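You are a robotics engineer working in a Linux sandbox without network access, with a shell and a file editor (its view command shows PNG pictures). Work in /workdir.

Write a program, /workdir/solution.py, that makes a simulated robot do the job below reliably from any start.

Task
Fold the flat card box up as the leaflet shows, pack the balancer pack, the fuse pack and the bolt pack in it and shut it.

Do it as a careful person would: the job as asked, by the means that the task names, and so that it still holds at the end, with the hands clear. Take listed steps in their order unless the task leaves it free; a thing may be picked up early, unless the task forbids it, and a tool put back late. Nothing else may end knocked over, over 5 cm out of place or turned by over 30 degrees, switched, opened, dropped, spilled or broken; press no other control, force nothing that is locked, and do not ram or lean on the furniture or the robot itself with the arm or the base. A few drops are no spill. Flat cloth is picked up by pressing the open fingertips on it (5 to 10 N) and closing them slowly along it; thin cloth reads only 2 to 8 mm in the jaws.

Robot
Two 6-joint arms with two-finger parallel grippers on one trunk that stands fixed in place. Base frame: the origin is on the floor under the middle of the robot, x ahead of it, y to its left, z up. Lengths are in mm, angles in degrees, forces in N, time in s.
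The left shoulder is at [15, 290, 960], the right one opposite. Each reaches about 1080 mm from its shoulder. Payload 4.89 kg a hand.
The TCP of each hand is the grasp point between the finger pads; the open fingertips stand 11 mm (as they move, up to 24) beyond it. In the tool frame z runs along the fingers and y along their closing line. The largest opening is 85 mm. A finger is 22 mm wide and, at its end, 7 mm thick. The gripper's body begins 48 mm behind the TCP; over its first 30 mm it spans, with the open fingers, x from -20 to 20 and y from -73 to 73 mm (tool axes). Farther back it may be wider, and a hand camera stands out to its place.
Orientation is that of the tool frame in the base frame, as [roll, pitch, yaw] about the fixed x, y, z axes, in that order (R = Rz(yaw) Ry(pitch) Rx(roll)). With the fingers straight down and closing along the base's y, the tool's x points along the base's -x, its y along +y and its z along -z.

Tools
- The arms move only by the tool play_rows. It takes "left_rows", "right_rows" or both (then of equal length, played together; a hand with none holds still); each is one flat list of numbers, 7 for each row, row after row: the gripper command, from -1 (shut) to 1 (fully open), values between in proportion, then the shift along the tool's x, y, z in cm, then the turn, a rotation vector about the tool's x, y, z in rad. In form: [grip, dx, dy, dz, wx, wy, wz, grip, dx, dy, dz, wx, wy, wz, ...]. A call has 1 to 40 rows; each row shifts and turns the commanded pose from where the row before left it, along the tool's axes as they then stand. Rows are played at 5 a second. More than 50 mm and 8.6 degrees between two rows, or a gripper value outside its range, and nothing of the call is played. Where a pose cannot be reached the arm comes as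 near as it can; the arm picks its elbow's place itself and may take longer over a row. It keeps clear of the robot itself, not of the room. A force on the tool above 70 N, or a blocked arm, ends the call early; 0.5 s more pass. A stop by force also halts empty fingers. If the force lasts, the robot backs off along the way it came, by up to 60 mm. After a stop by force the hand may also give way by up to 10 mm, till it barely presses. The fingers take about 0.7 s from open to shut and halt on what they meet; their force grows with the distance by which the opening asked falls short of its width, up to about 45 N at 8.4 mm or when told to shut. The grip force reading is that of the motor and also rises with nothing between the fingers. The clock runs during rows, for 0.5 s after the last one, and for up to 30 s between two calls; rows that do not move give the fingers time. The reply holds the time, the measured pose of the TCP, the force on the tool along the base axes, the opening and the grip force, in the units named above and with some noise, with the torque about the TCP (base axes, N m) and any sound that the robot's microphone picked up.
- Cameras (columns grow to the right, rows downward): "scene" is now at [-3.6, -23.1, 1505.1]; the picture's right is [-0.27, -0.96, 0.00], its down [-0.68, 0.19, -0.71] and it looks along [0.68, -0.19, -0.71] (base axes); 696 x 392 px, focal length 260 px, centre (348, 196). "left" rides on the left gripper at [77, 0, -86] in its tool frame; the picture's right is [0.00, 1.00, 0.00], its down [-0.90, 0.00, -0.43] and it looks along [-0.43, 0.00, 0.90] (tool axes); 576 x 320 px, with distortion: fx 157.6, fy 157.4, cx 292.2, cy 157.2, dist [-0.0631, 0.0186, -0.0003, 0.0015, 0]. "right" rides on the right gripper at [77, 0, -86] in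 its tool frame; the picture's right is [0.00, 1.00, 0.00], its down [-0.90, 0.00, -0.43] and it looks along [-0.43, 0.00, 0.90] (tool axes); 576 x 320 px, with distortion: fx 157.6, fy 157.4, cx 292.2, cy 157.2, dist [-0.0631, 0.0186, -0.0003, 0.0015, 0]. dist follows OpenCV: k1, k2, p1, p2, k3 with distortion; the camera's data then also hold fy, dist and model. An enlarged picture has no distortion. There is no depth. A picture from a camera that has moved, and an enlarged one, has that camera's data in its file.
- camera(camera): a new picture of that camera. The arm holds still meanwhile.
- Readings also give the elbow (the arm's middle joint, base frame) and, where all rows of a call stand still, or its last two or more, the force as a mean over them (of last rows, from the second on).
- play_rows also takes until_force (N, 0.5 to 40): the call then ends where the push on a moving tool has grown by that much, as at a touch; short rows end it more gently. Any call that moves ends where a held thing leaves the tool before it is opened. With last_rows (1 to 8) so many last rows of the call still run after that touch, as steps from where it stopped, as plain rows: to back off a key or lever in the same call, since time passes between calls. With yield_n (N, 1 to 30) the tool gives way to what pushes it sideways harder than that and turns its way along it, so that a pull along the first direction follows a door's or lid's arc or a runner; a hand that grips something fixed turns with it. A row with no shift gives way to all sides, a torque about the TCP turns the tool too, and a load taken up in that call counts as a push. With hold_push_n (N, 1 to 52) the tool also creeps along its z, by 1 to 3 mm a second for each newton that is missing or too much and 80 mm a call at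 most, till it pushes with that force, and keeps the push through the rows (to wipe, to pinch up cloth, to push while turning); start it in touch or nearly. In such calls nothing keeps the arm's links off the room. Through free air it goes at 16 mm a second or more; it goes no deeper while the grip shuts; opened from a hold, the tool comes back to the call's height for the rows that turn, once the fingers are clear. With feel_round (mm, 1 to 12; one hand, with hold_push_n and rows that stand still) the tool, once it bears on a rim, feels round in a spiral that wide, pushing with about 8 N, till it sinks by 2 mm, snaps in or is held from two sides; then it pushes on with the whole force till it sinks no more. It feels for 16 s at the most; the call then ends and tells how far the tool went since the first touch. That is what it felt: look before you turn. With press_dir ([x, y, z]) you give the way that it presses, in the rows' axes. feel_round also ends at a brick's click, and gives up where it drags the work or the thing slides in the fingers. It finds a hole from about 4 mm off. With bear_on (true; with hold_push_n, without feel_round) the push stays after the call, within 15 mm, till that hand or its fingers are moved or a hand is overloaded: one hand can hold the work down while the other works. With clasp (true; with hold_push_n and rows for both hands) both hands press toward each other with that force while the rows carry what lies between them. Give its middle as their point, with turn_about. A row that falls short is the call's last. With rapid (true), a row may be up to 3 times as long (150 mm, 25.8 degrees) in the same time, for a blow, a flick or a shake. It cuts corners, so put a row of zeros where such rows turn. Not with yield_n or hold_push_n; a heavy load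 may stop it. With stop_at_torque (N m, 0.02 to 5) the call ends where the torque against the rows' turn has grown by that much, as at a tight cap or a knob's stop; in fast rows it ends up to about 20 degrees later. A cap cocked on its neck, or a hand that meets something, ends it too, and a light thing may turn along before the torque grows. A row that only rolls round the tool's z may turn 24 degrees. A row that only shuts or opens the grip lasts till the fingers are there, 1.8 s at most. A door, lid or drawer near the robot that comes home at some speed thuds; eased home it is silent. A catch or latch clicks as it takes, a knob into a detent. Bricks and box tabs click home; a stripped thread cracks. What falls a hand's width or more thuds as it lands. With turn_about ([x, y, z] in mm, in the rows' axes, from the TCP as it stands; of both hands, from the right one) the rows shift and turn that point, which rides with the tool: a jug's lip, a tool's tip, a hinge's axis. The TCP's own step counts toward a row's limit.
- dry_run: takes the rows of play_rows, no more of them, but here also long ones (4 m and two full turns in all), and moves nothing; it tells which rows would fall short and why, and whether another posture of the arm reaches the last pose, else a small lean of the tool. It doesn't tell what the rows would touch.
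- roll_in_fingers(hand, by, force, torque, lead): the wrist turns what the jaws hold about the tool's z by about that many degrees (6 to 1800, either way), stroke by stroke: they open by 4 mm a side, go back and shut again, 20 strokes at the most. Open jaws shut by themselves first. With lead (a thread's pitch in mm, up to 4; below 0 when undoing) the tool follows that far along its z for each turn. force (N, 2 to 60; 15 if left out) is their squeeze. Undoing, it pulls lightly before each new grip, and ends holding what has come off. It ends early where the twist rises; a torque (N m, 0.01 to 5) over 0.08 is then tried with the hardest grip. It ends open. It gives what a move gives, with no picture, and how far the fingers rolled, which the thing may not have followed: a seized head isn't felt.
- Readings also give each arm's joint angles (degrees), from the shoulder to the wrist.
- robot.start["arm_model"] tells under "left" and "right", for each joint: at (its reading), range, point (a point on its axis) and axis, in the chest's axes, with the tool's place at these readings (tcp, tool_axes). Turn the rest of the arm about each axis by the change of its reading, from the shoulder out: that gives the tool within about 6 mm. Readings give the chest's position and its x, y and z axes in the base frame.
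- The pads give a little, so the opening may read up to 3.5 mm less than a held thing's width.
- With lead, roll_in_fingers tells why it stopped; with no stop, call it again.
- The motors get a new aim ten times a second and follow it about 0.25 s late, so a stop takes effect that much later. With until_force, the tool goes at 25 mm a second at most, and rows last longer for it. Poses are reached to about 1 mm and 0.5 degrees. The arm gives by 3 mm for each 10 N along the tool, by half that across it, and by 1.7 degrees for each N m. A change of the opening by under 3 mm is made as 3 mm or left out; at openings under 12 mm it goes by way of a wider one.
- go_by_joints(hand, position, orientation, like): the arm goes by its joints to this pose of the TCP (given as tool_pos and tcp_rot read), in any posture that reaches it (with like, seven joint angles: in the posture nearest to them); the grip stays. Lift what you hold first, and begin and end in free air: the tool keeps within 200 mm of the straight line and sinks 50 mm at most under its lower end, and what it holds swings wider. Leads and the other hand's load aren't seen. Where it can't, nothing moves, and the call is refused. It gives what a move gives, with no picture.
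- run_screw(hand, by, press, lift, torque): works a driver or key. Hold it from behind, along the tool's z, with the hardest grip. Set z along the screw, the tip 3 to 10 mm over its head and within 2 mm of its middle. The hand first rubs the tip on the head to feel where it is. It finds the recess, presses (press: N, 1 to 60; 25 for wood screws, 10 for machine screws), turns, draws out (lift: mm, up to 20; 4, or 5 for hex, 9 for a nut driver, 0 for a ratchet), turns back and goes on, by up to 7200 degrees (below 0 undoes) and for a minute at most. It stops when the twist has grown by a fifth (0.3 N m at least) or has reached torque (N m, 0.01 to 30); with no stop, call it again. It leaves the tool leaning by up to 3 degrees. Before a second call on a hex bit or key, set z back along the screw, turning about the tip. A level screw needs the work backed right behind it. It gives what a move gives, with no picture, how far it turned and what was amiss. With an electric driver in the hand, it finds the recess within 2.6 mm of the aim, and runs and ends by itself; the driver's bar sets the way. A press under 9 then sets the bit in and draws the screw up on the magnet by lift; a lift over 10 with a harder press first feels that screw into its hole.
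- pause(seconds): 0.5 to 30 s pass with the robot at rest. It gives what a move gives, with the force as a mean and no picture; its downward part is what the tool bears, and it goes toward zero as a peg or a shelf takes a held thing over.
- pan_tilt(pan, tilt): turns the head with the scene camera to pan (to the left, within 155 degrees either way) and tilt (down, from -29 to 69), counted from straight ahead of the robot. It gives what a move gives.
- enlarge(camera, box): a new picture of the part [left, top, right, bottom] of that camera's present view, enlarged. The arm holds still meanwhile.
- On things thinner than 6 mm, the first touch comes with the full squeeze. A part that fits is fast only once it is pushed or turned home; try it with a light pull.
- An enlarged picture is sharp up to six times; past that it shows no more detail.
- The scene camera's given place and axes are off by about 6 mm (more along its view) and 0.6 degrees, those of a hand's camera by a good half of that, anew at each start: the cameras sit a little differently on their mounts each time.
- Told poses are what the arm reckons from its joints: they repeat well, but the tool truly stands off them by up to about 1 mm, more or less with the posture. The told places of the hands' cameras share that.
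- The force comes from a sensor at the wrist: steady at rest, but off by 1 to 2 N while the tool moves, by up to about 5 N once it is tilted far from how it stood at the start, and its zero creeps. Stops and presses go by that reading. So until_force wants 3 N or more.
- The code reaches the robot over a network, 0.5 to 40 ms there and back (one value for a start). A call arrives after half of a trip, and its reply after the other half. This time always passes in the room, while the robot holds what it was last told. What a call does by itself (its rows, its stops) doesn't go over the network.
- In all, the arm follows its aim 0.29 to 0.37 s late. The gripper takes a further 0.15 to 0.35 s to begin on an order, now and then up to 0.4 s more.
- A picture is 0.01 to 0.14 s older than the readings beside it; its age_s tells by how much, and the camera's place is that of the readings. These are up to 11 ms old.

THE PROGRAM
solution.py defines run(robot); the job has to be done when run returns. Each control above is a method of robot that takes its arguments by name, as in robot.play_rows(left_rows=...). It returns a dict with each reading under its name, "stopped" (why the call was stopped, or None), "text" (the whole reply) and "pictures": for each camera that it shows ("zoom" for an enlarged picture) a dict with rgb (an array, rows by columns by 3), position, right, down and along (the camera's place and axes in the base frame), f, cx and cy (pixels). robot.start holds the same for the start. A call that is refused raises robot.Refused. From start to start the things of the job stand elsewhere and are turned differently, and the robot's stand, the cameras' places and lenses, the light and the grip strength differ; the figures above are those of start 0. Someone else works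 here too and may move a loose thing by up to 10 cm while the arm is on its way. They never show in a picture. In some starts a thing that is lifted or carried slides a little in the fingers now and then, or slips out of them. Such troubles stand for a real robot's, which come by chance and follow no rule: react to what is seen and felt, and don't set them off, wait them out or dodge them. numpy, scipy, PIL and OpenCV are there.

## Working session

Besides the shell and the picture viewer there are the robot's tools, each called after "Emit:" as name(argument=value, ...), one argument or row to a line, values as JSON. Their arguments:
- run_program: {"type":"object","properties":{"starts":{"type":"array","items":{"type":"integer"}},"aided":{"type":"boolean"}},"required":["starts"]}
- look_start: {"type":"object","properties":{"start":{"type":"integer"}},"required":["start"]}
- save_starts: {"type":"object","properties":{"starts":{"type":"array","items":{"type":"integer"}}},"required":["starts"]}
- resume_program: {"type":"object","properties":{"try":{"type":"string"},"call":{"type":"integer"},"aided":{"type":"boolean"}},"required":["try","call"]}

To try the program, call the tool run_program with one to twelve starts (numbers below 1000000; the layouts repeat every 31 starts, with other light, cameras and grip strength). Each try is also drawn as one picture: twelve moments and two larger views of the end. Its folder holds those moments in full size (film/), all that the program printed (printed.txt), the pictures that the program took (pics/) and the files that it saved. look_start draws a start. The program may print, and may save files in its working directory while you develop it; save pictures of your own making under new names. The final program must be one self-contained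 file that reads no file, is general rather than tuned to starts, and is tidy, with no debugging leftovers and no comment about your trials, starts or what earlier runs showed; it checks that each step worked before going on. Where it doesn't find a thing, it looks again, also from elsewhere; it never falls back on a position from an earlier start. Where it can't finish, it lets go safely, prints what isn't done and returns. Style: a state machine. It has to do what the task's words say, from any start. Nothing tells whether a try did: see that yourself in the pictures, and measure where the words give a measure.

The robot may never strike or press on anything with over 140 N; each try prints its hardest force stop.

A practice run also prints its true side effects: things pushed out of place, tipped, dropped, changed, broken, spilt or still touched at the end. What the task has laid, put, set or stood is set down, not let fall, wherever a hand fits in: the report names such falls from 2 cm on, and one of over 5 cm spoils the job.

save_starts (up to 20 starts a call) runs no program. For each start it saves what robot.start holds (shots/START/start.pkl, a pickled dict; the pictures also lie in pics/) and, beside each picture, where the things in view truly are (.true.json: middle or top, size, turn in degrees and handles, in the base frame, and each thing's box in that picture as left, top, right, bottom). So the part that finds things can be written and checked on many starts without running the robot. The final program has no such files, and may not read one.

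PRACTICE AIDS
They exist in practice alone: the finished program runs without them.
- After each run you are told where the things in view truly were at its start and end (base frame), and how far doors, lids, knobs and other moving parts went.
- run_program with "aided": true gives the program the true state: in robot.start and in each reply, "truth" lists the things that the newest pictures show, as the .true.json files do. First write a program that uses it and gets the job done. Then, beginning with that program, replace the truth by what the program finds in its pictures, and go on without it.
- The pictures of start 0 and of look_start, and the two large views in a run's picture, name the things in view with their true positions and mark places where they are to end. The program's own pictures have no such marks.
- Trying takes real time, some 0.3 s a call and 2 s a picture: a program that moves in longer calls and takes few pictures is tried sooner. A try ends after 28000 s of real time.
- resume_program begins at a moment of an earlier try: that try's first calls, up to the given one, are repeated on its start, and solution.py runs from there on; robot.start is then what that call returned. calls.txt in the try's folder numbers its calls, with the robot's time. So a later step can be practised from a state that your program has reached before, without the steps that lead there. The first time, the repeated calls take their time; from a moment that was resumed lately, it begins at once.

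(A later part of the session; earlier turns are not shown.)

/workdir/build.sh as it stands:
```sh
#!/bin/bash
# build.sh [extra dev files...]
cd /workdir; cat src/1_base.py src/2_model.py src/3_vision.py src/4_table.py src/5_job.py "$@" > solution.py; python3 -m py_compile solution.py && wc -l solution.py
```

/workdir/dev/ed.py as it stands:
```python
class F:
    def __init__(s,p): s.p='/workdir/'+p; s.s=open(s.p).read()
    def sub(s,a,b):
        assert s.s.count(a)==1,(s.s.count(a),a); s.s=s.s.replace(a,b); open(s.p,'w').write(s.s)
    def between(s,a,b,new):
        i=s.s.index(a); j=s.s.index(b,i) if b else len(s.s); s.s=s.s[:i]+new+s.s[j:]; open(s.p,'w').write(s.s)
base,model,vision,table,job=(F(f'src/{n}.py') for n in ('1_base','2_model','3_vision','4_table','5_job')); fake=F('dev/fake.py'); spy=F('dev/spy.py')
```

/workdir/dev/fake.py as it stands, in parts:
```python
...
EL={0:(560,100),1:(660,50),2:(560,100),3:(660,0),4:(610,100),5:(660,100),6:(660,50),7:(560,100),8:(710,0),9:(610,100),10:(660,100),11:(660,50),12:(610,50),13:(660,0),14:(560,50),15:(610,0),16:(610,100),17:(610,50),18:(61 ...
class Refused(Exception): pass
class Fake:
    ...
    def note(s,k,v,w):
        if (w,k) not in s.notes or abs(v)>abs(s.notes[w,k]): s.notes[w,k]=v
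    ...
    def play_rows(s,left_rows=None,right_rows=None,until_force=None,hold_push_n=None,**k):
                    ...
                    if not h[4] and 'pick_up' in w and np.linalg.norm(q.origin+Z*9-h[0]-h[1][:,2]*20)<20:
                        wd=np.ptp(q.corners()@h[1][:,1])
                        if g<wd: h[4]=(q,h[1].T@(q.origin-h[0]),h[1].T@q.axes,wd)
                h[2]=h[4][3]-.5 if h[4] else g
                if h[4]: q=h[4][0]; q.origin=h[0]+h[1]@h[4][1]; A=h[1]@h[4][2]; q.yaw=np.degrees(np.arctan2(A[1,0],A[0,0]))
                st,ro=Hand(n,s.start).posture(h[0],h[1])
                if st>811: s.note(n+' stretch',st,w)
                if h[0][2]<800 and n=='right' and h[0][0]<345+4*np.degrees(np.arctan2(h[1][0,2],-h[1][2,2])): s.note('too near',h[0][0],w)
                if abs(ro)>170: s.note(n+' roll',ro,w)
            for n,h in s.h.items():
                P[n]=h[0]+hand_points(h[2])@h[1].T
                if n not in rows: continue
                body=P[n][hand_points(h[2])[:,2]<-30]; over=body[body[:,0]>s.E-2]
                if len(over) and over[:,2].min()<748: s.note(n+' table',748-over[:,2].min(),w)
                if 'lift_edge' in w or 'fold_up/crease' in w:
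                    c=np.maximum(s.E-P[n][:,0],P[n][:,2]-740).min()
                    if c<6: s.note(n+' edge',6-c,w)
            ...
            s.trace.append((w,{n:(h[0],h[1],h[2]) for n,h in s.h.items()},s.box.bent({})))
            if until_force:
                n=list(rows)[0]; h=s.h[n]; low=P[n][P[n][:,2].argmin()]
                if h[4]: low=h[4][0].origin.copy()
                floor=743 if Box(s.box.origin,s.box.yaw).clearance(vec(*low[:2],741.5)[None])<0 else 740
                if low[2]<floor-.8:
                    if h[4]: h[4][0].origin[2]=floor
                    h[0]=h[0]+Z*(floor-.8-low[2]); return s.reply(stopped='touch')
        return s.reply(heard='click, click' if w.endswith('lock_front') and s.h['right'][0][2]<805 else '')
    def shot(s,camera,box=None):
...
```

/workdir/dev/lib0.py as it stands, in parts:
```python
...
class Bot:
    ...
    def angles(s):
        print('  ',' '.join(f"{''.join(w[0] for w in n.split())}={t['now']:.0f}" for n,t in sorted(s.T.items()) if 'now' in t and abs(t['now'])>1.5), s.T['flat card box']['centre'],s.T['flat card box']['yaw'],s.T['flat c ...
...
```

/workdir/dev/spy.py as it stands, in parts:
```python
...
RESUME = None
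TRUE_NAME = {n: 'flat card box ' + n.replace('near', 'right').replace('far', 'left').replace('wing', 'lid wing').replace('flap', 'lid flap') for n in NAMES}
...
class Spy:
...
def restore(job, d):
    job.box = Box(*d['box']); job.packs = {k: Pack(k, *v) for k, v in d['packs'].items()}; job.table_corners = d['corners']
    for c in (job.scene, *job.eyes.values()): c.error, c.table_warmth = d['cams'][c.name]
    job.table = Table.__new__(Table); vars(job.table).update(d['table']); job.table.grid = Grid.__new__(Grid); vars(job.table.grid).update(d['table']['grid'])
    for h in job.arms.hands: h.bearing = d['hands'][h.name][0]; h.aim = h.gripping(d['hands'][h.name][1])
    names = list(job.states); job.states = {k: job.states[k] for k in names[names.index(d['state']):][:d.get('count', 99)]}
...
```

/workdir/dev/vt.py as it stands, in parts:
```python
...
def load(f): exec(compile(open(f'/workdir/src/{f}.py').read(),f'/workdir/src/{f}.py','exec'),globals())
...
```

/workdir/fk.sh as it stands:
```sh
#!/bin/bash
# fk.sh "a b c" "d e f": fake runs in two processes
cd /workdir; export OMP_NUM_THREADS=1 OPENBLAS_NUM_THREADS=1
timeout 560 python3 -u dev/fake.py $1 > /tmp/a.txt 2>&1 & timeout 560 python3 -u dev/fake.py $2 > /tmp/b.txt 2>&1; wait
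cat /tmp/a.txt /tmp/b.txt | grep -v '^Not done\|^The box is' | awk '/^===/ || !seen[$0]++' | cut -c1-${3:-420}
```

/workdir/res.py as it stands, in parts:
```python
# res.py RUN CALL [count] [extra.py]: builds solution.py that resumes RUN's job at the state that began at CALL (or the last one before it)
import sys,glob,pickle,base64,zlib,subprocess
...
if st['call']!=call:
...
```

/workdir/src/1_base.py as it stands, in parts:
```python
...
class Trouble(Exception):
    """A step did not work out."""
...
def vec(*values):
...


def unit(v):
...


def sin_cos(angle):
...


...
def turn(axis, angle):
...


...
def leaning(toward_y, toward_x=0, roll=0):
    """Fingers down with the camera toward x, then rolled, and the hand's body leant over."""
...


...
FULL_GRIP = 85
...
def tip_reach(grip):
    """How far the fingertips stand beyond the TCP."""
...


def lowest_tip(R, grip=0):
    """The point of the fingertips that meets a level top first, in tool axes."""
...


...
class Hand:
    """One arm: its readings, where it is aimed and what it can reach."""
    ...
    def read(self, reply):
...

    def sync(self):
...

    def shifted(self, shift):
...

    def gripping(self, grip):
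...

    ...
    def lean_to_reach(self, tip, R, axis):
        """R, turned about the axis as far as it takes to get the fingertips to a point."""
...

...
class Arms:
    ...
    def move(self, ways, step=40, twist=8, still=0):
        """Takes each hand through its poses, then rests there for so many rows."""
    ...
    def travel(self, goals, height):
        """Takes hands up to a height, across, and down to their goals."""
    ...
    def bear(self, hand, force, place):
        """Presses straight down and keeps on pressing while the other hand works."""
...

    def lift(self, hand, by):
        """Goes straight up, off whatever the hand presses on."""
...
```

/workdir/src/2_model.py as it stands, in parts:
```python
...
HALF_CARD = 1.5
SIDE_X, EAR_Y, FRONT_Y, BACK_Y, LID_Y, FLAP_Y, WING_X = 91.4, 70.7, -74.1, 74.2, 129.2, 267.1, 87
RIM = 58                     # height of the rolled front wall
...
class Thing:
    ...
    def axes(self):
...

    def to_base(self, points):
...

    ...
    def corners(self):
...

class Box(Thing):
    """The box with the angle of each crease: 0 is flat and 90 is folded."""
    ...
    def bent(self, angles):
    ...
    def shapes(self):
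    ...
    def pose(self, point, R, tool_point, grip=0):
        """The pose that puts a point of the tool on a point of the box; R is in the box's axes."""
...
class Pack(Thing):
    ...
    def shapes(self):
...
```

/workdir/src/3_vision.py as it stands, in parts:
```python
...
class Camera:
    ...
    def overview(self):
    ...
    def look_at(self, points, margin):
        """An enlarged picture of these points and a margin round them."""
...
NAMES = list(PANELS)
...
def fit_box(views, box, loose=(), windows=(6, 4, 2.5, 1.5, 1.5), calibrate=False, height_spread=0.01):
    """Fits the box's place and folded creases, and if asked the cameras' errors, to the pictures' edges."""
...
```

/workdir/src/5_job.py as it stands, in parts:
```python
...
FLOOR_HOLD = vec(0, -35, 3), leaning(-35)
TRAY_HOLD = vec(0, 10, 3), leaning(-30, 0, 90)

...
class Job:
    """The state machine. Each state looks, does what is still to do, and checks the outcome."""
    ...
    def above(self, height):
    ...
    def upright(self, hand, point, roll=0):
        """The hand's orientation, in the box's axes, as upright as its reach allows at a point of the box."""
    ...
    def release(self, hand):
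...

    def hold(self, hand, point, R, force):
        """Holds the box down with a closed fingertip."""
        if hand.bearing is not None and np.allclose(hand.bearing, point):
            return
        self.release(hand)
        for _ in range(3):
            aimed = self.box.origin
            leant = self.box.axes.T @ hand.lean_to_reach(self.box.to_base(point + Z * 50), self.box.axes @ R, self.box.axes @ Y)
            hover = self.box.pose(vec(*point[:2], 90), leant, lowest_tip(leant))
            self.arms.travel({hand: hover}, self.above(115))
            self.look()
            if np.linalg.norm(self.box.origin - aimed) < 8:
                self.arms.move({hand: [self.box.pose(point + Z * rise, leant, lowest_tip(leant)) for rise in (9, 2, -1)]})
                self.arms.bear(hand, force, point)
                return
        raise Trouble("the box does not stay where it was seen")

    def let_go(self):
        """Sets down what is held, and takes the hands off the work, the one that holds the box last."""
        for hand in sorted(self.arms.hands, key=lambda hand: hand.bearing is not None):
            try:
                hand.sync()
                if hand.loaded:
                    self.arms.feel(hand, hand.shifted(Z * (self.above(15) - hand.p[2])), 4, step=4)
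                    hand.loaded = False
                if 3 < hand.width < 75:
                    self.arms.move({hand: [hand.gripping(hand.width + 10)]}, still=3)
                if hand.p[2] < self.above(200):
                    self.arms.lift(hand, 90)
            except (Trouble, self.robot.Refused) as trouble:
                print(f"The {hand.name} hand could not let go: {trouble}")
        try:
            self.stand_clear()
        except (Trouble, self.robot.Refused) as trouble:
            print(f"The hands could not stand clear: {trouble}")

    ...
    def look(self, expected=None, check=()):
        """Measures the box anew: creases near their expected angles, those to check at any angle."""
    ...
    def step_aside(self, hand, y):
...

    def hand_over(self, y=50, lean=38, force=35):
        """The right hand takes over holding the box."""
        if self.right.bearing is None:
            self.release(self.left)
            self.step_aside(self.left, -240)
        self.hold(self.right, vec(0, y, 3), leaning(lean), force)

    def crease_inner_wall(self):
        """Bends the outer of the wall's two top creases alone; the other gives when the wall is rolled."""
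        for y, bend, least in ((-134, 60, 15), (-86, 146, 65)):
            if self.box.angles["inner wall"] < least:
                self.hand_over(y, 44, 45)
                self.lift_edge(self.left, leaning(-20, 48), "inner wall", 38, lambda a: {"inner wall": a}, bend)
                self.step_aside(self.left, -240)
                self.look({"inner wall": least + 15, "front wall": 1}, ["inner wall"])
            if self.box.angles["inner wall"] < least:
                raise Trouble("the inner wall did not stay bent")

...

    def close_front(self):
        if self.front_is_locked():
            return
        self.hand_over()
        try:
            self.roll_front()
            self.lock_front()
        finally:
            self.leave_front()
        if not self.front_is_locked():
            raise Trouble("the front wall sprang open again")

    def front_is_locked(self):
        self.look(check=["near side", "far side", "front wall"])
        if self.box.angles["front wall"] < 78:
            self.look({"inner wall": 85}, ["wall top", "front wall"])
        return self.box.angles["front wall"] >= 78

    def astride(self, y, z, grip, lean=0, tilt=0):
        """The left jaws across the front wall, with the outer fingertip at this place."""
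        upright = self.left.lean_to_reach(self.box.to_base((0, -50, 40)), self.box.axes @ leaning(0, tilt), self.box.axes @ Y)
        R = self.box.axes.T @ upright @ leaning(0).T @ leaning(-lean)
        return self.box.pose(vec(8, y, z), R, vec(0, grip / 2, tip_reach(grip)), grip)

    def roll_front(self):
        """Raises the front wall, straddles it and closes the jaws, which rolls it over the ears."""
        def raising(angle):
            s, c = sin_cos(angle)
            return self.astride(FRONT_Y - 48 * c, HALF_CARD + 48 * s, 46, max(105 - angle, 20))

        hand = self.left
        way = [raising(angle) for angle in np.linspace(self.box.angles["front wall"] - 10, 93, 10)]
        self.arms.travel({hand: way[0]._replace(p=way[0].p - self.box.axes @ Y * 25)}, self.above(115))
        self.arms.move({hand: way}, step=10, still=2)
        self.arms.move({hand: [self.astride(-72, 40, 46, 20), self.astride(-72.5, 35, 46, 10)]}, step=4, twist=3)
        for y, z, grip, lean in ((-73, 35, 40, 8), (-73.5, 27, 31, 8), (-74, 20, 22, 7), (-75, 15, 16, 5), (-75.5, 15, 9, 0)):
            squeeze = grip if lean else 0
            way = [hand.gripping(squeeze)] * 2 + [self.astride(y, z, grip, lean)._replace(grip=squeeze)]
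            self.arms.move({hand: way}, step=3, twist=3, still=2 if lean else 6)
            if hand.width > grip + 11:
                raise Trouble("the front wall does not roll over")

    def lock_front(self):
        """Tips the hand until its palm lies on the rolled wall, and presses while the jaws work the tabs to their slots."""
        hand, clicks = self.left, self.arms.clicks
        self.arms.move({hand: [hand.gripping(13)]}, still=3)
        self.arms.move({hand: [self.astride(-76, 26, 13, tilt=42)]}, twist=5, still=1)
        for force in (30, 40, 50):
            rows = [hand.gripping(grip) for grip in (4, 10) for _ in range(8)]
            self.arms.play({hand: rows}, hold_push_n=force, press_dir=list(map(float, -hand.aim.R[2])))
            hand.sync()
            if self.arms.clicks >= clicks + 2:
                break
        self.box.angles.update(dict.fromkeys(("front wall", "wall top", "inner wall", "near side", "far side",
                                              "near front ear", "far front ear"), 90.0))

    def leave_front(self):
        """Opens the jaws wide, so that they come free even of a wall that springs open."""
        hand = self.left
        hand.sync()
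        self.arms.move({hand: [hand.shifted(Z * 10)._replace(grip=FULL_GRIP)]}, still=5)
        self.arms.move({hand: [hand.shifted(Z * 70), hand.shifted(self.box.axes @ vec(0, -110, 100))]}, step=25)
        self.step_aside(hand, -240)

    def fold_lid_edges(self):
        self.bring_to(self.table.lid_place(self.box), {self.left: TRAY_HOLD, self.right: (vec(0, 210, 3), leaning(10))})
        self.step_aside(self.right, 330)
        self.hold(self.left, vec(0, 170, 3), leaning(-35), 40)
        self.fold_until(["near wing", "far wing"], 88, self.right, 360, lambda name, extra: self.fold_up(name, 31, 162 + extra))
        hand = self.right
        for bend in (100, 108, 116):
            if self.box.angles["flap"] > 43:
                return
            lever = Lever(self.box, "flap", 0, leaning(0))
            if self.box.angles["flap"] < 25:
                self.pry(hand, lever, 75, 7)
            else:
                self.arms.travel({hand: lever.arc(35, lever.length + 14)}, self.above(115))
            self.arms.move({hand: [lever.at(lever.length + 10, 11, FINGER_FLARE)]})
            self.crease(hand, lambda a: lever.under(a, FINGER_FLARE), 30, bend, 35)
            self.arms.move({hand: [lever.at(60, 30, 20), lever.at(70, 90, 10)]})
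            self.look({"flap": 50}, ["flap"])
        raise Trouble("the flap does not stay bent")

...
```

```bash
cd /workdir && d=runs/050_start9; awk '$1>=187' $d/moves.txt | cut -c1-90; sed -n '/^16[67]/p' $d/calls.txt | cut -c1-300; ls $d/film; python3 -c "
import pickle,numpy as np
s=pickle.load(open('shots/9/start.pkl','rb'))
for j in s['arm_model']['left']['joints'] if 'joints' in s['arm_model']['left'] else []: print(j['at'],j['range'])
"
```

```text
187 close_front/roll_front L* [ 674 -214  782] w16.8 F[ 0 -1  3] R [ 688 -344  764] w0.0 F
188 close_front/roll_front L* [ 673 -214  781] w16.5 F[ 1 -2  2] R [ 688 -344  764] w0.0 F
189 close_front/roll_front L* [ 673 -213  780] w9.3 F[ 2 -4  1] R [ 688 -344  764] w0.0 F[
190 close_front/lock_front L* [ 674 -213  780] w13.5 F[ 0 -2  1] R [ 688 -343  764] w0.0 F
191 close_front/lock_front L* [ 657 -214  785] w13.5 F[ 2 -3  1] R [ 688 -343  764] w0.0 F
192 close_front/lock_front L* [ 658 -214  769] w10.8 F[-2  3 29] R [ 688 -344  764] w0.0 F
193 close_front/leave_front L* [ 657 -214  770] w84.9 F[ 1  0 13] R [ 688 -344  764] w0.0 
194 close_front/leave_front L* [ 653 -104  864] w84.9 F[ 1 -1  2] R [ 688 -344  764] w0.0 
195 leave_front/step_aside/travel L* [636 -44 866] w0.0 F[ 0 -2  0] R [ 688 -344  764] w0.
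166 389.5 s play_rows
167 392.2 s play_rows
00_83s.png
01_105s.png
02_118s.png
03_144s.png
04_166s.png
05_204s.png
06_229s.png
07_276s.png
08_309s.png
09_358s.png
10_400s.png
11_460s.png
```

```bash
cd /workdir
python3 - <<'E'
exec(open('dev/ed.py').read())
job.between('''    def astride(self''','''    def fold_lid_edges''','''    def roll_front(self):
        """Raises the front wall, straddles it and closes the jaws, which rolls it over the ears."""
        hand, box = self.left, self.box
        tilt = box.axes.T @ hand.lean_to_reach(box.to_base((0, -50, 40)), box.axes @ leaning(0, 8), box.axes @ Y) @ leaning(0).T

        def outer_tip(y, z, grip, lean):
            return box.pose(vec(15, y, z), tilt @ leaning(-lean), vec(0, grip / 2, tip_reach(grip)), grip)

        def raising(angle):
            s, c = sin_cos(angle)
            return outer_tip(FRONT_Y - 48 * c, HALF_CARD + 48 * s, 46, max(105 - angle, 20))

        way = [raising(angle) for angle in np.linspace(box.angles["front wall"] - 10, 93, 10)]
        self.arms.travel({hand: way[0]._replace(p=way[0].p - box.axes @ Y * 25)}, self.above(115))
        self.arms.move({hand: way}, step=10, still=2)
        self.arms.move({hand: [outer_tip(-72, 40, 46, 20), outer_tip(-72.5, 35, 46, 10)]}, step=4, twist=3)
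        for y, z, grip, lean in ((-73, 35, 40, 8), (-73.5, 27, 31, 8), (-74, 20, 22, 7), (-75, 16, 16, 5), (-75.5, 16, 9, 0)):
            squeeze = grip if lean else 0
            way = [hand.gripping(squeeze)] * 2 + [outer_tip(y, z, grip, lean)._replace(grip=squeeze)]
            self.arms.move({hand: way}, step=3, twist=3, still=2 if lean else 6)
            if hand.width > grip + 11:
                raise Trouble("the front wall does not roll over")

    def lock_front(self):
        """Presses on the rolled wall with the back of a finger, while the left jaws work its tabs to their slots."""
        left, right, R = self.left, self.right, leaning(63)
        straddle, clicks = left.aim, self.arms.clicks

        def pressing(y, z):
            return self.box.pose(vec(-66, y, z), R, lowest_tip(R))

        self.arms.lift(right, 85)
        self.arms.move({right: [pressing(10, 85), pressing(-90, RIM + 14)]}, step=25, still=1)
        right.sync()
        for depth in (14, 14, 21, 28):
            self.arms.move({left: [left.gripping(3)], right: [pressing(-90, RIM - depth)]}, step=3, still=6)
            self.arms.move({left: [straddle._replace(grip=10)], right: [pressing(-90, RIM - depth)]}, still=6)
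            if self.arms.clicks >= clicks + 2:
                self.box.angles.update(dict.fromkeys(("front wall", "wall top", "inner wall", "near side", "far side",
                                                      "near front ear", "far front ear"), 90.0))
                return
        raise Trouble("the tabs did not click home")

    def leave_front(self):
        """The jaws open wide and come off the wall while the right hand still holds the box down."""
        left, right = self.left, self.right
        holding = {right: [right.aim]} if right.bearing is None else {}
        self.arms.move({left: [left.gripping(FULL_GRIP)], **holding}, still=5)
        self.arms.move({left: [left.shifted(Z * 70), left.shifted(self.box.axes @ vec(0, -170, 100))], **holding}, step=25)
        if holding:
            self.arms.move({right: [right.shifted(Z * 45), right.shifted(self.box.axes @ vec(0, 180, 80))]}, step=20)

''')
job.between('''    def close_front(self):''','''    def roll_front''','''    def close_front(self):
        if not self.front_is_locked():
            self.hand_over()
            try:
                self.roll_front()
                self.lock_front()
            finally:
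                self.leave_front()
            if not self.front_is_locked():
                raise Trouble("the front wall sprang open again")

    def front_is_locked(self):
        """Tries the locked and the sprung shape on the picture; only a locked wall stays upright."""
        locked, sprung = ({"front wall": wall, "wall top": top, "inner wall": inner} for wall, top, inner in ((90, 83, 96), (48, 20, 74)))
        view = self.scene.look_at(self.box.corners(), 20)
        self.look(max(locked, sprung, key=lambda shape: fit_box([view], self.box.bent(shape), list(shape))))
        return self.box.angles["front wall"] >= 80

''')
job.sub('''                self.box.angles.update(dict.fromkeys(("front wall", "wall top", "inner wall", "near side", "far side",
                                                      "near front ear", "far front ear"), 90.0))''','''                self.box.angles.update(dict.fromkeys(("near side", "far side", "near front ear", "far front ear"), 89.5))''')
fake.sub("s.h['right'][0][2]<805","s.h['right'][0][2]<810")
E
./fk.sh "9" "1" 200 | grep -E "===|front|Could|Error"; python3 res.py 049 145 1
```

```text
=== start 9 (610, 100)
   close_front/roll_front : left box 4
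   close_front/lock_front : hands 12
   close_front/leave_front : hands 19
=== start 1 (660, 50)
Could not pack the three packs: the packs do not come to lie in the box
AssertionError
1688 solution.py
/workdir/runs/049_start9 roll the front wall over and lock it 145
```

Emit:
resume_program(
  try="049_start9",
  call=145,
  aided=true,
)

```text
start 9: the program ran to its end; ended at 466 s after 62 calls; force stops 0; side effects: none; picture: runs/051_start9/film.png
truly, at the start (base frame, mm): flat card box middle [741.0, -273.0, 741.0], turned -177.0 degrees; balancer pack middle [1004.0, 16.0, 749.0], turned 147.0 degrees; flat card box inside top [741.0, -275.0, 743.0], turned -177.0 degrees; fuse pack middle [975.0, -87.0, 748.0], turned -7.0 degrees; bolt pack middle [786.0, 66.0, 748.0], turned -43.0 degrees; flat card box right lid wing middle [646.0, -481.0, 741.0], turned to 0.0 degrees (shut 90.0, open 0.0); flat card box right back ear middle [628.0, -380.0, 741.0], turned to 0.0 degrees (shut 90.0, open 0.0); flat card box lid middle [753.0, -471.0, 741.0], turned to -0.0 degrees (shut 90.0, open 0.0); flat card box back wall middle [747.0, -375.0, 741.0], turned to -0.0 degrees (shut 90.0, open 0.0); flat card box lid flap middle [759.0, -563.0, 741.0], turned to 0.0 degrees (shut 90.0, open 0.0); flat card box right side middle [622.0, -280.0, 741.0], turned to -0.0 degrees (shut 90.0, open 0.0); flat card box left lid wing middle [861.0, -468.0, 741.0], turned to 0.0 degrees (shut 90.0, open 0.0); flat card box left back ear middle [866.0, -366.0, 741.0], turned to 0.0 degrees (shut 90.0, open 0.0); flat card box left side middle [860.0, -266.0, 741.0], turned to -0.0 degrees (shut 90.0, open 0.0); flat card box right front ear middle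 [616.0, -181.0, 741.0], turned to -0.0 degrees (shut 90.0, open 0.0); flat card box front wall middle [735.0, -172.0, 741.0], turned to -0.0 degrees (shut 90.0, open 0.0)
truly, at the end (base frame, mm): flat card box middle [688.0, -282.0, 742.0], turned -178.0 degrees; balancer pack middle [1004.0, 16.0, 749.0], turned 147.0 degrees; flat card box inside top [688.0, -284.0, 743.0], turned -178.0 degrees; fuse pack middle [975.0, -87.0, 748.0], turned -7.0 degrees; bolt pack middle [786.0, 66.0, 748.0], turned -43.0 degrees; flat card box right lid wing middle [586.0, -487.0, 742.0], turned to 0.1 degrees (shut 90.0, open 0.0); flat card box right back ear middle [627.0, -351.0, 770.0], turned to 97.8 degrees (shut 90.0, open 0.0); flat card box lid flap middle [697.0, -572.0, 742.0], turned to 0.1 degrees (shut 90.0, open 0.0); flat card box lid middle [694.0, -480.0, 741.0], turned to -0.0 degrees (shut 90.0, open 0.0); flat card box right side middle [596.0, -285.0, 769.0], turned to 87.5 degrees (shut 90.0, open 0.0); flat card box back wall middle [691.0, -384.0, 742.0], turned to 0.0 degrees (shut 90.0, open 0.0); folded red t-shirt middle [840.0, 253.0, 771.0], turned -89.0 degrees; folded red t-shirt middle [844.0, 246.0, 750.0], turned -91.0 degrees
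truly, parts that move: flat card box right lid wing turns from 90 (shut) to 0 (open) degrees: 0 at the start, 0 to 0.1 on the way, 0.1 at the end; flat card box right back ear turns from 90 (shut) to 0 (open) degrees: 0 at the start, 0 to 97.9 on the way, 97.8 at the end; flat card box lid turns from 90 (shut) to 0 (open) degrees: -0 at the start, -0.1 to -0 on the way, -0 at the end; flat card box back wall turns from 90 (shut) to 0 (open) degrees: -0 at the start, -0 to 0.1 on the way, 0 at the end; flat card box lid flap turns from 90 (shut) to 0 (open) degrees: 0 at the start, 0 to 0.1 on the way, 0.1 at the end; flat card box right side turns from 90 (shut) to 0 (open) degrees: -0 at the start, -0 to 87.5 on the way, 87.5 at the end; flat card box left lid wing turns from 90 (shut) to 0 (open) degrees: 0 at the start, 0 to 0 on the way, 0 at the end; flat card box left back ear turns from 90 (shut) to 0 (open) degrees: 0 at the start, 0 to 95.8 on the way, 95.8 at the end
Could not roll the front wall over and lock it: stopped in row 13 (left hand): the arm was blocked (forearm on something outside); the commanded pose is now the measured one
Could not roll the front wall over and lock it: stopped in row 13 (left hand): the arm was blocked (forearm on something outside); the commanded pose is now the measured one
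Could not roll the front wall over and lock it: stopped in row 13 (left hand): the arm was blocked (forearm on something outside); the commanded pose is now the measured one
Could not roll the front wall over and lock it: stopped in row 13 (left hand): the arm was blocked (forearm on something outside); the commanded pose is now the measured one
Not done: roll the front wall over and lock it
```

```bash
cd /workdir; d=$(ls -d runs/* | tail -1); cut -c1-190 $d/log.txt | sed 's/look \[[^]]*\] [0-9.]* /look /' | head -20; grep -E "roll_front|lock_front|leave_front" $d/moves.txt | cut -c1-130 | sed -n 7,18p
```

```text
148 == roll the front wall over and lock it  t=0
150   look err [-0.9 -1.1] 0.9 s0.99 fw 44(45) wt 15(7) iw 62(70)
151    STOP stopped in row 13 (left hand): the arm was blocked (forearm on something outside); the commanded pose is now the measured one close_front/roll_front/travel
153   TROUBLE stopped in row 13 (left hand): the arm was blocked (forearm on something outside); the commanded pose is now the measured one @ 
159 == roll the front wall over and lock it  t=365
161   look err [-1.  -0.6] 0.9 s0.99 fw 44 wt 12 iw 64
164   look err [-1.  -0.5] 0.9 s0.99
167    STOP stopped in row 13 (left hand): the arm was blocked (forearm on something outside); the commanded pose is now the measured one close_front/roll_front/travel
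169   TROUBLE stopped in row 13 (left hand): the arm was blocked (forearm on something outside); the commanded pose is now the measured one @ 
175 == roll the front wall over and lock it  t=398
177   look err [-1.5 -1.1] 0.0 s0.99 fw 44 wt 10 iw 66
180   look err [-1.7 -0.9] 0.0 s0.99
183    STOP stopped in row 13 (left hand): the arm was blocked (forearm on something outside); the commanded pose is now the measured one close_front/roll_front/travel
185   TROUBLE stopped in row 13 (left hand): the arm was blocked (forearm on something outside); the commanded pose is now the measured one @ 
191 == roll the front wall over and lock it  t=432
193   look err [-1.1 -0.5] 0.0 s0.99 fw 43 wt 13 iw 63
196   look err [-1.  -0.3] 0.0 s0.99 wt 13(7) iw 63(70)
199    STOP stopped in row 13 (left hand): the arm was blocked (forearm on something outside); the commanded pose is now the measured one close_front/roll_front/travel
201   TROUBLE stopped in row 13 (left hand): the arm was blocked (forearm on something outside); the commanded pose is now the measured one @ 
207 == end t=466 cpu=2
183 close_front/roll_front/travel L* [ 660 -131  815] w45.9 F[ 1 -5 -2] R [ 688 -342  764] w0.0 F[ 0 -2  4]  stopped in row 13 (le
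184 close_front/leave_front L* [ 660 -131  815] w84.9 F[ 1 -5 -2] R [ 688 -342  764] w0.0 F[ 1 -2  4]  
185 close_front/leave_front L* [655  39 915] w84.9 F[ 1 -5 -1] R [ 688 -342  764] w0.0 F[ 1 -2  3]  
199 close_front/roll_front/travel L* [ 663 -132  817] w45.9 F[ 1 -5 -2] R [ 690 -343  764] w0.0 F[ 0 -2  4]  stopped in row 13 (le
200 close_front/leave_front L* [ 663 -132  817] w85.2 F[ 2 -5 -1] R [ 690 -343  764] w0.0 F[ 0 -2  4]  
201 close_front/leave_front L* [656  39 917] w85.2 F[ 1 -5 -1] R [ 690 -343  764] w0.0 F[ 0 -2  4]  
```

```bash
cd /workdir && ls runs/051_start9/film; grep -E "^(150|151|152|166|167|168|183|199) " runs/051_start9/calls.txt; python3 - <<'E'
import pickle,numpy as np
s=pickle.load(open('shots/9/start.pkl','rb'))
m=s['arm_model']['left']; print(type(m), m.keys() if hasattr(m,'keys') else '')
for k,v in m.items():
    if isinstance(v,list) and isinstance(v[0],dict):
        for j in v: print({a:(np.round(b,2).tolist() if not isinstance(b,str) else b) for a,b in j.items()})
    else: print(k,np.round(v,2).tolist() if not isinstance(v,(str,dict)) else v)
E
```

```text
00_339s.png
01_339s.png
02_339s.png
03_358s.png
04_378s.png
05_378s.png
06_402s.png
07_402s.png
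08_425s.png
09_448s.png
10_448s.png
11_466s.png
150 339.8 s enlarge
151 343.8 s play_rows
152 347.2 s play_rows
166 374.5 s play_rows
167 378.4 s play_rows
168 380.9 s play_rows
183 411.9 s play_rows
199 445.5 s play_rows
<class 'dict'> dict_keys(['at', 'range', 'point', 'axis', 'slides', 'tcp', 'tool_axes'])
at [18.28, 9.5, 0.0, 88.78, 98.32, 89.97, 18.28]
range [[-170.0, 170.0], [-95.0, 112.0], [0.0, 0.0], [2.0, 164.0], [-66.0, 273.0], [-170.0, 170.0], [-175.0, 175.0]]
point [[60.0, 420.0, 0.0], [16.7, 289.0, 0.0], [16.7, 289.0, 0.0], [124.4, 391.3, 419.2], [492.8, 269.7, 362.7], [452.9, 149.1, 362.7], [547.9, 117.7, 262.7]]
axis [[0.0, 0.0, -1.0], [0.31, 0.95, 0.0], [0.0, 0.0, 0.0], [0.31, 0.95, 0.0], [-0.31, -0.95, 0.0], [0.95, -0.31, 0.0], [-0.0, 0.0, 1.0]]Traceback (most recent call last):
  File "<stdin>", line 7, in <module>
    return _wrapfunc(a, 'round', decimals=decimals, out=out)
    return _wrapit(obj, method, *args, **kwds)
    result = getattr(arr, method)(*args, **kwds)
numpy._core._exceptions._UFuncOutputCastingError: Cannot cast ufunc 'multiply' output from dtype('float64') to dtype('bool') with casting rule 'same_kind'
```

View /workdir/runs/051_start9/film/04_378s.png

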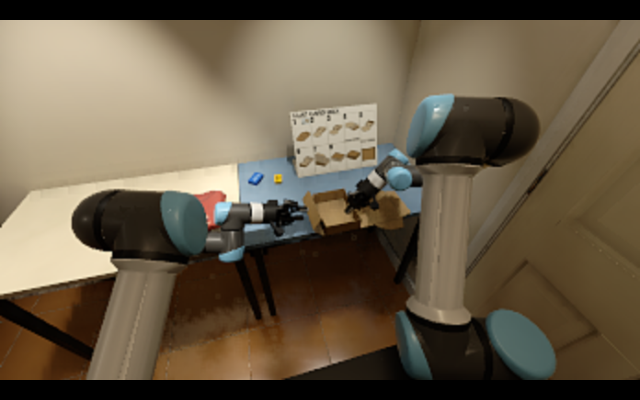

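```bash
cd /workdir
python3 - <<'E'
exec(open('/workdir/dev/vt.py').read())
s=pickle.load(open('shots/9/start.pkl','rb')); h=Hand('left',s)
def joint(h,p,R):
    wrist = p - 242 * R[:, 2] - h.shoulder
    swing = math.atan2(wrist[1], wrist[0]) + h.side * math.asin(134 / max(134, math.hypot(*wrist[:2])))
    s, c = math.sin(swing), math.cos(swing)
    link = unit((-R[2, 2] * c, -R[2, 2] * s, R[0, 2] * c + R[1, 2] * s)); j=wrist - 100 * link+h.shoulder
    return (wrist+h.shoulder).round(), j.round(), (j+127*h.side*vec(-s,c,0)).round()
A=turn(Z,182)
print(joint(h,vec(660,-131,815),A@turn(Y,8)@leaning(-71)))
print(joint(h,vec(671,-130,797),A@leaning(-71)))
print(joint(h,vec(678,-127,799),A@leaning(-70)))
print(joint(h,vec(660,-131,797),A@turn(Y,8)@leaning(-55)))
E
```

```text
(array([641.,  97., 893.]), array([577., 117., 819.]), array([615., 239., 819.]))
(array([663.,  99., 876.]), array([593., 120., 808.]), array([630., 241., 808.]))
(array([670., 100., 882.]), array([598., 122., 816.]), array([634., 243., 816.]))
(array([634.,  66., 934.]), array([556.,  95., 879.]), array([600., 214., 879.]))
```

```bash
cd /workdir && python3 - <<'E'
exec(open('dev/ed.py').read())
job.sub("46, max(105 - angle, 20))","46, np.clip(105 - angle, 20, 55))")
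job.sub("way[0].p - box.axes @ Y * 25)","way[0].p - box.axes @ Y * 32)")
job.between('''    def leave_front(self''','''    def fold_lid_edges''','''    def leave_front(self):
        """With the box held down, the jaws open wide, so that they come free even of a wall that springs open."""
        left, right = self.left, self.right
        if right.bearing is None:
            self.arms.lift(right, 35)
            self.arms.move({right: [right.shifted(self.box.axes @ Y * 120)]}, step=25)
            self.press_on(right, *BACK_HOLD, 30)
        self.arms.move({left: [left.gripping(FULL_GRIP)]}, still=5)
        self.arms.move({left: [left.shifted(Z * 70), left.shifted(self.box.axes @ vec(0, -170, 100))]}, step=25)

''')
job.between('''    def hold(self''','''    def let_go''','''    def fingertip(self, hand, point, R, height):
        """The closed hand at some height over a point of the box, leaning no more than it must."""
        R = self.box.axes.T @ hand.lean_to_reach(self.box.to_base(point + Z * 50), self.box.axes @ R, self.box.axes @ Y)
        return self.box.pose(vec(*point[:2], height), R, lowest_tip(R))

    def press_on(self, hand, point, R, force):
        self.arms.move({hand: [self.fingertip(hand, point, R, z) for z in (90, *(point[2] + vec(9, 2, -1)))]})
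        self.arms.bear(hand, force, point)

    def hold(self, hand, point, R, force):
        """Holds the box down with a closed fingertip, after a last look at where it lies."""
        if hand.bearing is not None and np.allclose(hand.bearing, point):
            return
        self.release(hand)
        for _ in range(3):
            aimed = self.box.origin
            self.arms.travel({hand: self.fingertip(hand, point, R, 90)}, self.above(115))
            self.look()
            if np.linalg.norm(self.box.origin - aimed) < 8:
                return self.press_on(hand, point, R, force)
        raise Trouble("the box does not stay where it was seen")

''')
job.between('''    def hand_over(self''','''    def crease_inner_wall''','''    def hand_over(self, spot=BACK_HOLD, force=35):
        """The right hand takes over holding the box."""
        if self.right.bearing is None:
            self.release(self.left)
            self.step_aside(self.left, -240)
        self.hold(self.right, *spot, force)

''')
job.sub("self.hand_over(y, 44, 45)","self.hand_over((vec(0, y, 3), leaning(44)), 45)")
job.sub('''TRAY_HOLD = ''','''BACK_HOLD = vec(0, 50, 3), leaning(38)
TRAY_HOLD = ''')
fake.sub('''                if abs(ro)>170''','''                jz=joint_of(Hand(n,s.start),h[0],h[1])
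                if jz[0]>s.E-110 and jz[2]<830: s.note(n+' FOREARM',jz[2],w)
                if abs(ro)>170''')
fake.sub('''class Refused''','''def joint_of(h,p,R):
    wrist=p-242*R[:,2]-h.shoulder; swing=math.atan2(wrist[1],wrist[0])+h.side*math.asin(134/max(134,math.hypot(*wrist[:2]))); s,c=math.sin(swing),math.cos(swing)
    return wrist-100*unit((-R[2,2]*c,-R[2,2]*s,R[0,2]*c+R[1,2]*s))+h.shoulder
class Refused''')
E
./fk.sh "9 0" "5" 200 | grep -E "===|front|Could|Error|FORE"; python3 res.py 049 145 3
```

```text
=== start 9 (610, 100)
   close_front/roll_front : left box 4
   close_front/lock_front : hands 12
   close_front/leave_front : hands 6
=== start 0 (560, 100)
=== start 5 (660, 100)
1695 solution.py
/workdir/runs/049_start9 roll the front wall over and lock it 145
```

Emit:
resume_program(
  try="049_start9",
  call=145,
  aided=true,
)

```text
start 9: the program ran to its end; ended at 661 s after 149 calls; force stops 4, the hardest at 76 N; side effects: none; picture: runs/052_start9/film.png
truly, at the start (base frame, mm): flat card box middle [741.0, -273.0, 741.0], turned -177.0 degrees; balancer pack middle [1004.0, 16.0, 749.0], turned 147.0 degrees; flat card box inside top [741.0, -275.0, 743.0], turned -177.0 degrees; fuse pack middle [975.0, -87.0, 748.0], turned -7.0 degrees; bolt pack middle [786.0, 66.0, 748.0], turned -43.0 degrees; flat card box right lid wing middle [646.0, -481.0, 741.0], turned to 0.0 degrees (shut 90.0, open 0.0); flat card box right back ear middle [628.0, -380.0, 741.0], turned to 0.0 degrees (shut 90.0, open 0.0); flat card box lid middle [753.0, -471.0, 741.0], turned to -0.0 degrees (shut 90.0, open 0.0); flat card box back wall middle [747.0, -375.0, 741.0], turned to -0.0 degrees (shut 90.0, open 0.0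); flat card box lid flap middle [759.0, -563.0, 741.0], turned to 0.0 degrees (shut 90.0, open 0.0); flat card box right side middle [622.0, -280.0, 741.0], turned to -0.0 degrees (shut 90.0, open 0.0); flat card box left lid wing middle [861.0, -468.0, 741.0], turned to 0.0 degrees (shut 90.0, open 0.0); flat card box left back ear middle [866.0, -366.0, 741.0], turned to 0.0 degrees (shut 90.0, open 0.0); flat card box left side middle [860.0, -266.0, 741.0], turned to -0.0 degrees (shut 90.0, open 0.0); flat card box right front ear middle [616.0, -181.0, 741.0], turned to -0.0 degrees (shut 90.0, open 0.0); flat card box front wall middle [735.0, -172.0, 741.0], turned to -0.0 degrees (shut 90.0, open 0.0)
truly, at the end (base frame, mm): flat card box middle [699.0, -283.0, 742.0], turned -178.0 degrees; balancer pack middle [1004.0, 16.0, 749.0], turned 147.0 degrees; flat card box inside top [699.0, -285.0, 743.0], turned -178.0 degrees; fuse pack middle [975.0, -87.0, 748.0], turned -7.0 degrees; bolt pack middle [786.0, 66.0, 748.0], turned -43.0 degrees; flat card box right lid wing middle [597.0, -488.0, 742.0], turned to 0.1 degrees (shut 90.0, open 0.0); flat card box right back ear middle [638.0, -351.0, 770.0], turned to 97.8 degrees (shut 90.0, open 0.0); flat card box right side middle [607.0, -286.0, 769.0], turned to 88.1 degrees (shut 90.0, open 0.0); flat card box lid flap middle [708.0, -573.0, 742.0], turned to 0.1 degrees (shut 90.0, open 0.0); flat card box lid middle [705.0, -481.0, 741.0], turned to -0.0 degrees (shut 90.0, open 0.0); folded red t-shirt middle [840.0, 253.0, 771.0], turned -89.0 degrees; flat card box back wall middle [702.0, -385.0, 742.0], turned to 0.0 degrees (shut 90.0, open 0.0); folded red t-shirt middle [844.0, 246.0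, 750.0], turned -91.0 degrees
truly, parts that move: flat card box right lid wing turns from 90 (shut) to 0 (open) degrees: 0 at the start, 0 to 0.1 on the way, 0.1 at the end; flat card box right back ear turns from 90 (shut) to 0 (open) degrees: 0 at the start, 0 to 97.9 on the way, 97.8 at the end; flat card box lid turns from 90 (shut) to 0 (open) degrees: -0 at the start, -0.1 to -0 on the way, -0 at the end; flat card box back wall turns from 90 (shut) to 0 (open) degrees: -0 at the start, -0.1 to 0.1 on the way, 0 at the end; flat card box lid flap turns from 90 (shut) to 0 (open) degrees: 0 at the start, 0 to 0.1 on the way, 0.1 at the end; flat card box right side turns from 90 (shut) to 0 (open) degrees: -0 at the start, -0 to 88.2 on the way, 88.1 at the end; flat card box left lid wing turns from 90 (shut) to 0 (open) degrees: 0 at the start, 0 to 0 on the way, 0 at the end; flat card box left back ear turns from 90 (shut) to 0 (open) degrees: 0 at the start, 0 to 95.8 on the way, 95.8 at the end
Could not roll the front wall over and lock it: stopped in row 4 (right hand): the force on the tool passed its limit at 76 N (the readings are from after the stop); the commanded pose is now the measured one
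Could not roll the front wall over and lock it: stopped in row 4 (right hand): the force on the tool passed its limit at 73 N (the readings are from after the stop); the commanded pose is now the measured one
Could not roll the front wall over and lock it: stopped in row 5 (right hand): the force on the tool passed its limit at 75 N (the readings are from after the stop); the commanded pose is now the measured one
Could not roll the front wall over and lock it: stopped in row 5 (right hand): the force on the tool passed its limit at 72 N (the readings are from after the stop); the commanded pose is now the measured one
Not done: roll the front wall over and lock it; fold the lid's wings and flap; raise the back wall
```

```bash
cd /workdir; d=$(ls -d runs/* | tail -1); cut -c1-150 $d/log.txt | sed 's/look \[[^]]*\] [0-9.]* /look /' | head -24; grep -E "roll_front|lock_front" $d/moves.txt | cut -c1-130 | sed -n 7,16p
```

```text
148 == roll the front wall over and lock it  t=0
150   look err [-0.9 -1.1] 0.9 s0.99 fw 44(45) wt 15(7) iw 62(70)
167    STOP stopped in row 4 (right hand): the force on the tool passed its limit at 76 N (the readings are from after the stop); the commanded pose i
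173   TROUBLE stopped in row 4 (right hand): the force on the tool passed its limit at 76 N (the readings are from after the stop); the commanded pose
179 == roll the front wall over and lock it  t=411
181   look err [-0.6 -0.7] 0.2 s0.97 fw 51 wt 32 iw 80
184   look err [-0.5 -0.5] 0.2 s0.96
192    STOP stopped in row 7 (left hand): the held thing left the tool; the commanded pose is now the measured one close_front/roll_front
194    STOP stopped in row 6 (left hand): the held thing left the tool; the commanded pose is now the measured one close_front/roll_front
205    STOP stopped in row 4 (right hand): the force on the tool passed its limit at 73 N (the readings are from after the stop); the commanded pose i
211   TROUBLE stopped in row 4 (right hand): the force on the tool passed its limit at 73 N (the readings are from after the stop); the commanded pose
217 == roll the front wall over and lock it  t=494
219   look err [-1.3 -1. ] 0.2 s0.97 fw 51 wt 34 iw 79
222   look err [-1.2 -0.9] 0.2 s0.96
230    STOP stopped in row 7 (left hand): the held thing left the tool; the commanded pose is now the measured one close_front/roll_front
232    STOP stopped in row 6 (left hand): the held thing left the tool; the commanded pose is now the measured one close_front/roll_front
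243    STOP stopped in row 5 (right hand): the force on the tool passed its limit at 75 N (the readings are from after the stop); the commanded pose i
249   TROUBLE stopped in row 5 (right hand): the force on the tool passed its limit at 75 N (the readings are from after the stop); the commanded pose
255 == roll the front wall over and lock it  t=577
257   look err [-0.6 -0.6] 0.1 s0.97 fw 51 wt 33 iw 79
260   look err [-0.5 -0.5] 0.0 s0.97
267    STOP stopped in row 8 (left hand): the held thing left the tool; the commanded pose is now the measured one close_front/roll_front
269    STOP stopped in row 7 (left hand): the held thing left the tool; the commanded pose is now the measured one close_front/roll_front
271    STOP stopped in row 6 (left hand): the held thing left the tool; the commanded pose is now the measured one close_front/roll_front
157 close_front/roll_front L* [ 661 -214  789] w19.2 F[-1  0 13] R [ 685 -342  764] w0.0 F[ 0 -3 35]  
158 close_front/roll_front L* [ 661 -211  786] w9.3 F[0 0 6] R [ 685 -342  764] w0.0 F[ 0 -3 35]  
159 close_front/lock_front/lift L [ 661 -211  786] w9.3 F[-2  1  8] R* [ 684 -339  835] w0.0 F[ 1 -2 -1]  
160 close_front/lock_front L [ 661 -211  786] w9.3 F[-1  1  9] R* [ 745 -207  830] w0.0 F[ 2 -3  0]  
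161 close_front/lock_front L* [ 661 -211  786] w9.3 F[ 3 -1  0] R* [ 746 -208  813] w0.0 F[-8  0 36]  
162 close_front/lock_front L* [ 661 -211  775] w9.9 F[ 0 -2  0] R* [ 746 -208  813] w0.0 F[-7  0 35]  
163 close_front/lock_front L* [ 661 -211  776] w9.6 F[-1 -1  1] R* [ 746 -208  813] w0.0 F[-6  0 34]  
164 close_front/lock_front L* [ 661 -211  776] w9.9 F[ 0 -2  0] R* [ 746 -208  813] w0.0 F[-6  0 34]  
165 close_front/lock_front L* [ 661 -210  776] w9.6 F[1 0 1] R* [ 746 -208  813] w0.0 F[-10   1  54]  
166 close_front/lock_front L* [ 660 -210  776] w9.9 F[ 0 -2  0] R* [ 747 -208  813] w0.0 F[-10   1  54]  
```

```bash
cd /workdir
cat > dev/x2.py <<'E'
def run(robot):
    S=Spy(robot); job=Job(S); restore(job,RESUME); A=job.arms; L,R=A.hands; B=job.box
    def snap(tag=''):
        job.eyes[L].overview(); T=S.T; a={n:T[TRUE_NAME[n]]['now'] for n in ('front wall','wall top','inner wall') if TRUE_NAME[n] in T}
        b=Box(vec(0,0,0),0).bent(a); tab=b.shapes()[NAMES.index('inner wall')][3]
        print(tag,list(a.values()),'tab',tab[1:],'w',L.width,'Lz %.0f Rz %.0f z %.1f'%(L.force[2],R.force[2],R.p[2]),A.clicks)
    snap(); L.sync(); R.sync(); l0,r0=L.aim,R.aim._replace(grip=0)
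    A.move({L:[l0._replace(grip=9.5)],R:[r0]},still=2); snap('same')
    for dz,g in ((0,13),(0,10),(0,7),(0,3),(8,13),(8,10),(8,7),(8,3)):
        A.move({L:[l0._replace(grip=g)],R:[r0._replace(p=r0.p+Z*dz)]},step=3,still=7); snap((dz,g))
        if A.clicks: break
E
python3 res.py 049 145 1 dev/x2.py
```

```text
1706 solution.py
/workdir/runs/049_start9 roll the front wall over and lock it 145
```

Emit:
resume_program(
  try="052_start9",
  call=162,
  aided=true,
)

```text
start 9: the program ran to its end; ended at 396 s after 22 calls; force stops 0; side effects: spares box front is still touched; spares box inner is still touched; spares box roll is still touched; picture: runs/053_start9/film.png
truly, at the start (base frame, mm): flat card box middle [741.0, -273.0, 741.0], turned -177.0 degrees; balancer pack middle [1004.0, 16.0, 749.0], turned 147.0 degrees; flat card box inside top [741.0, -275.0, 743.0], turned -177.0 degrees; fuse pack middle [975.0, -87.0, 748.0], turned -7.0 degrees; bolt pack middle [786.0, 66.0, 748.0], turned -43.0 degrees; flat card box right lid wing middle [646.0, -481.0, 741.0], turned to 0.0 degrees (shut 90.0, open 0.0); flat card box right back ear middle [628.0, -380.0, 741.0], turned to 0.0 degrees (shut 90.0, open 0.0); flat card box lid middle [753.0, -471.0, 741.0], turned to -0.0 degrees (shut 90.0, open 0.0); flat card box back wall middle [747.0, -375.0, 741.0], turned to -0.0 degrees (shut 90.0, open 0.0); flat card box lid flap middle [759.0, -563.0, 741.0], turned to 0.0 degrees (shut 90.0, open 0.0); flat card box right side middle [622.0, -280.0, 741.0], turned to -0.0 degrees (shut 90.0, open 0.0); flat card box left lid wing middle [861.0, -468.0, 741.0], turned to 0.0 degrees (shut 90.0, open 0.0); flat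 card box left back ear middle [866.0, -366.0, 741.0], turned to 0.0 degrees (shut 90.0, open 0.0); flat card box left side middle [860.0, -266.0, 741.0], turned to -0.0 degrees (shut 90.0, open 0.0); flat card box right front ear middle [616.0, -181.0, 741.0], turned to -0.0 degrees (shut 90.0, open 0.0); flat card box front wall middle [735.0, -172.0, 741.0], turned to -0.0 degrees (shut 90.0, open 0.0)
truly, at the end (base frame, mm): flat card box middle [684.0, -281.0, 742.0], turned -179.0 degrees; balancer pack middle [1004.0, 16.0, 749.0], turned 147.0 degrees; flat card box inside top [684.0, -282.0, 743.0], turned -179.0 degrees; fuse pack middle [975.0, -87.0, 748.0], turned -7.0 degrees; bolt pack middle [786.0, 66.0, 748.0], turned -43.0 degrees; flat card box inner wall middle [683.0, -213.0, 772.0], turned to 115.9 degrees (shut 90.0, open 0.0); flat card box front wall middle [682.0, -207.0, 769.0], turned to 90.3 degrees (shut 90.0, open 0.0); flat card box wall top middle [683.0, -210.0, 798.0], turned to 63.8 degrees (shut 90.0, open 0.0); flat card box right front ear middle [619.0, -211.0, 770.0], turned to 89.8 degrees (shut 90.0, open 0.0); flat card box left side middle [776.0, -279.0, 769.0], turned to 88.2 degrees (shut 90.0, open 0.0); flat card box right side middle [592.0, -283.0, 769.0], turned to 88.2 degrees (shut 90.0, open 0.0); flat card box right back ear middle [622.0, -349.0, 770.0], turned to 97.8 degrees (shut 90.0, open 0.0); flat card box left back ear middle [749.0, -347.0, 770.0], turned to 95.8 degrees (shut 90.0, open 0.0); flat card box back wall middle [686.0, -382.0, 742.0], turned to -0.0 degrees (shut 90.0, open 0.0); flat card box lid middle [689.0, -479.0, 741.0], turned to 0.0 degrees (shut 90.0, open 0.0); flat card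 box left lid wing middle [796.0, -480.0, 742.0], turned to 0.0 degrees (shut 90.0, open 0.0)
truly, parts that move: flat card box right lid wing turns from 90 (shut) to 0 (open) degrees: 0 at the start, 0 to 0 on the way, 0 at the end; flat card box right back ear turns from 90 (shut) to 0 (open) degrees: 0 at the start, 0 to 97.9 on the way, 97.8 at the end; flat card box lid turns from 90 (shut) to 0 (open) degrees: -0 at the start, -0.1 to -0 on the way, 0 at the end; flat card box back wall turns from 90 (shut) to 0 (open) degrees: -0 at the start, -0 to 0.1 on the way, -0 at the end; flat card box lid flap turns from 90 (shut) to 0 (open) degrees: 0 at the start, 0 to 0 on the way, 0 at the end; flat card box right side turns from 90 (shut) to 0 (open) degrees: -0 at the start, -0 to 88.2 on the way, 88.2 at the end; flat card box left lid wing turns from 90 (shut) to 0 (open) degrees: 0 at the start, 0 to 0.1 on the way, 0 at the end; flat card box left back ear turns from 90 (shut) to 0 (open) degrees: 0 at the start, 0 to 95.8 on the way, 95.8 at the end
 [90.4, 65.1, 114.0] tab [-66.8   2.5] w 9.9 Lz 0 Rz 35 z 813.4 0
same [90.4, 65.1, 114.0] tab [-66.8   2.5] w 9.9 Lz 0 Rz 34 z 813.4 0
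(0, 13) [90.4, 65.0, 111.7] tab [-64.5   2.6] w 13.2 Lz 0 Rz 34 z 813.4 0
(0, 10) [90.4, 65.2, 112.9] tab [-65.9   2.5] w 11.1 Lz 1 Rz 34 z 813.3 0
(0, 7) [90.4, 65.3, 114.5] tab [-67.5   2.5] w 9.6 Lz 2 Rz 34 z 813.3 0
(0, 3) [90.4, 65.3, 114.5] tab [-67.5   2.5] w 9.6 Lz 2 Rz 34 z 813.1 0
(8, 13) [90.2, 64.8, 112.4] tab [-65.    2.6] w 12.9 Lz 2 Rz 13 z 813.2 0
(8, 10) [90.2, 64.0, 115.2] tab [-67.    2.6] w 10.5 Lz -0 Rz 14 z 813.3 0
(8, 7) [90.3, 63.8, 115.9] tab [-67.5   2.7] w 9.6 Lz 1 Rz 14 z 813.2 0
(8, 3) [90.3, 63.8, 115.9] tab [-67.5   2.7] w 9.6 Lz 1 Rz 14 z 813.2 0
```

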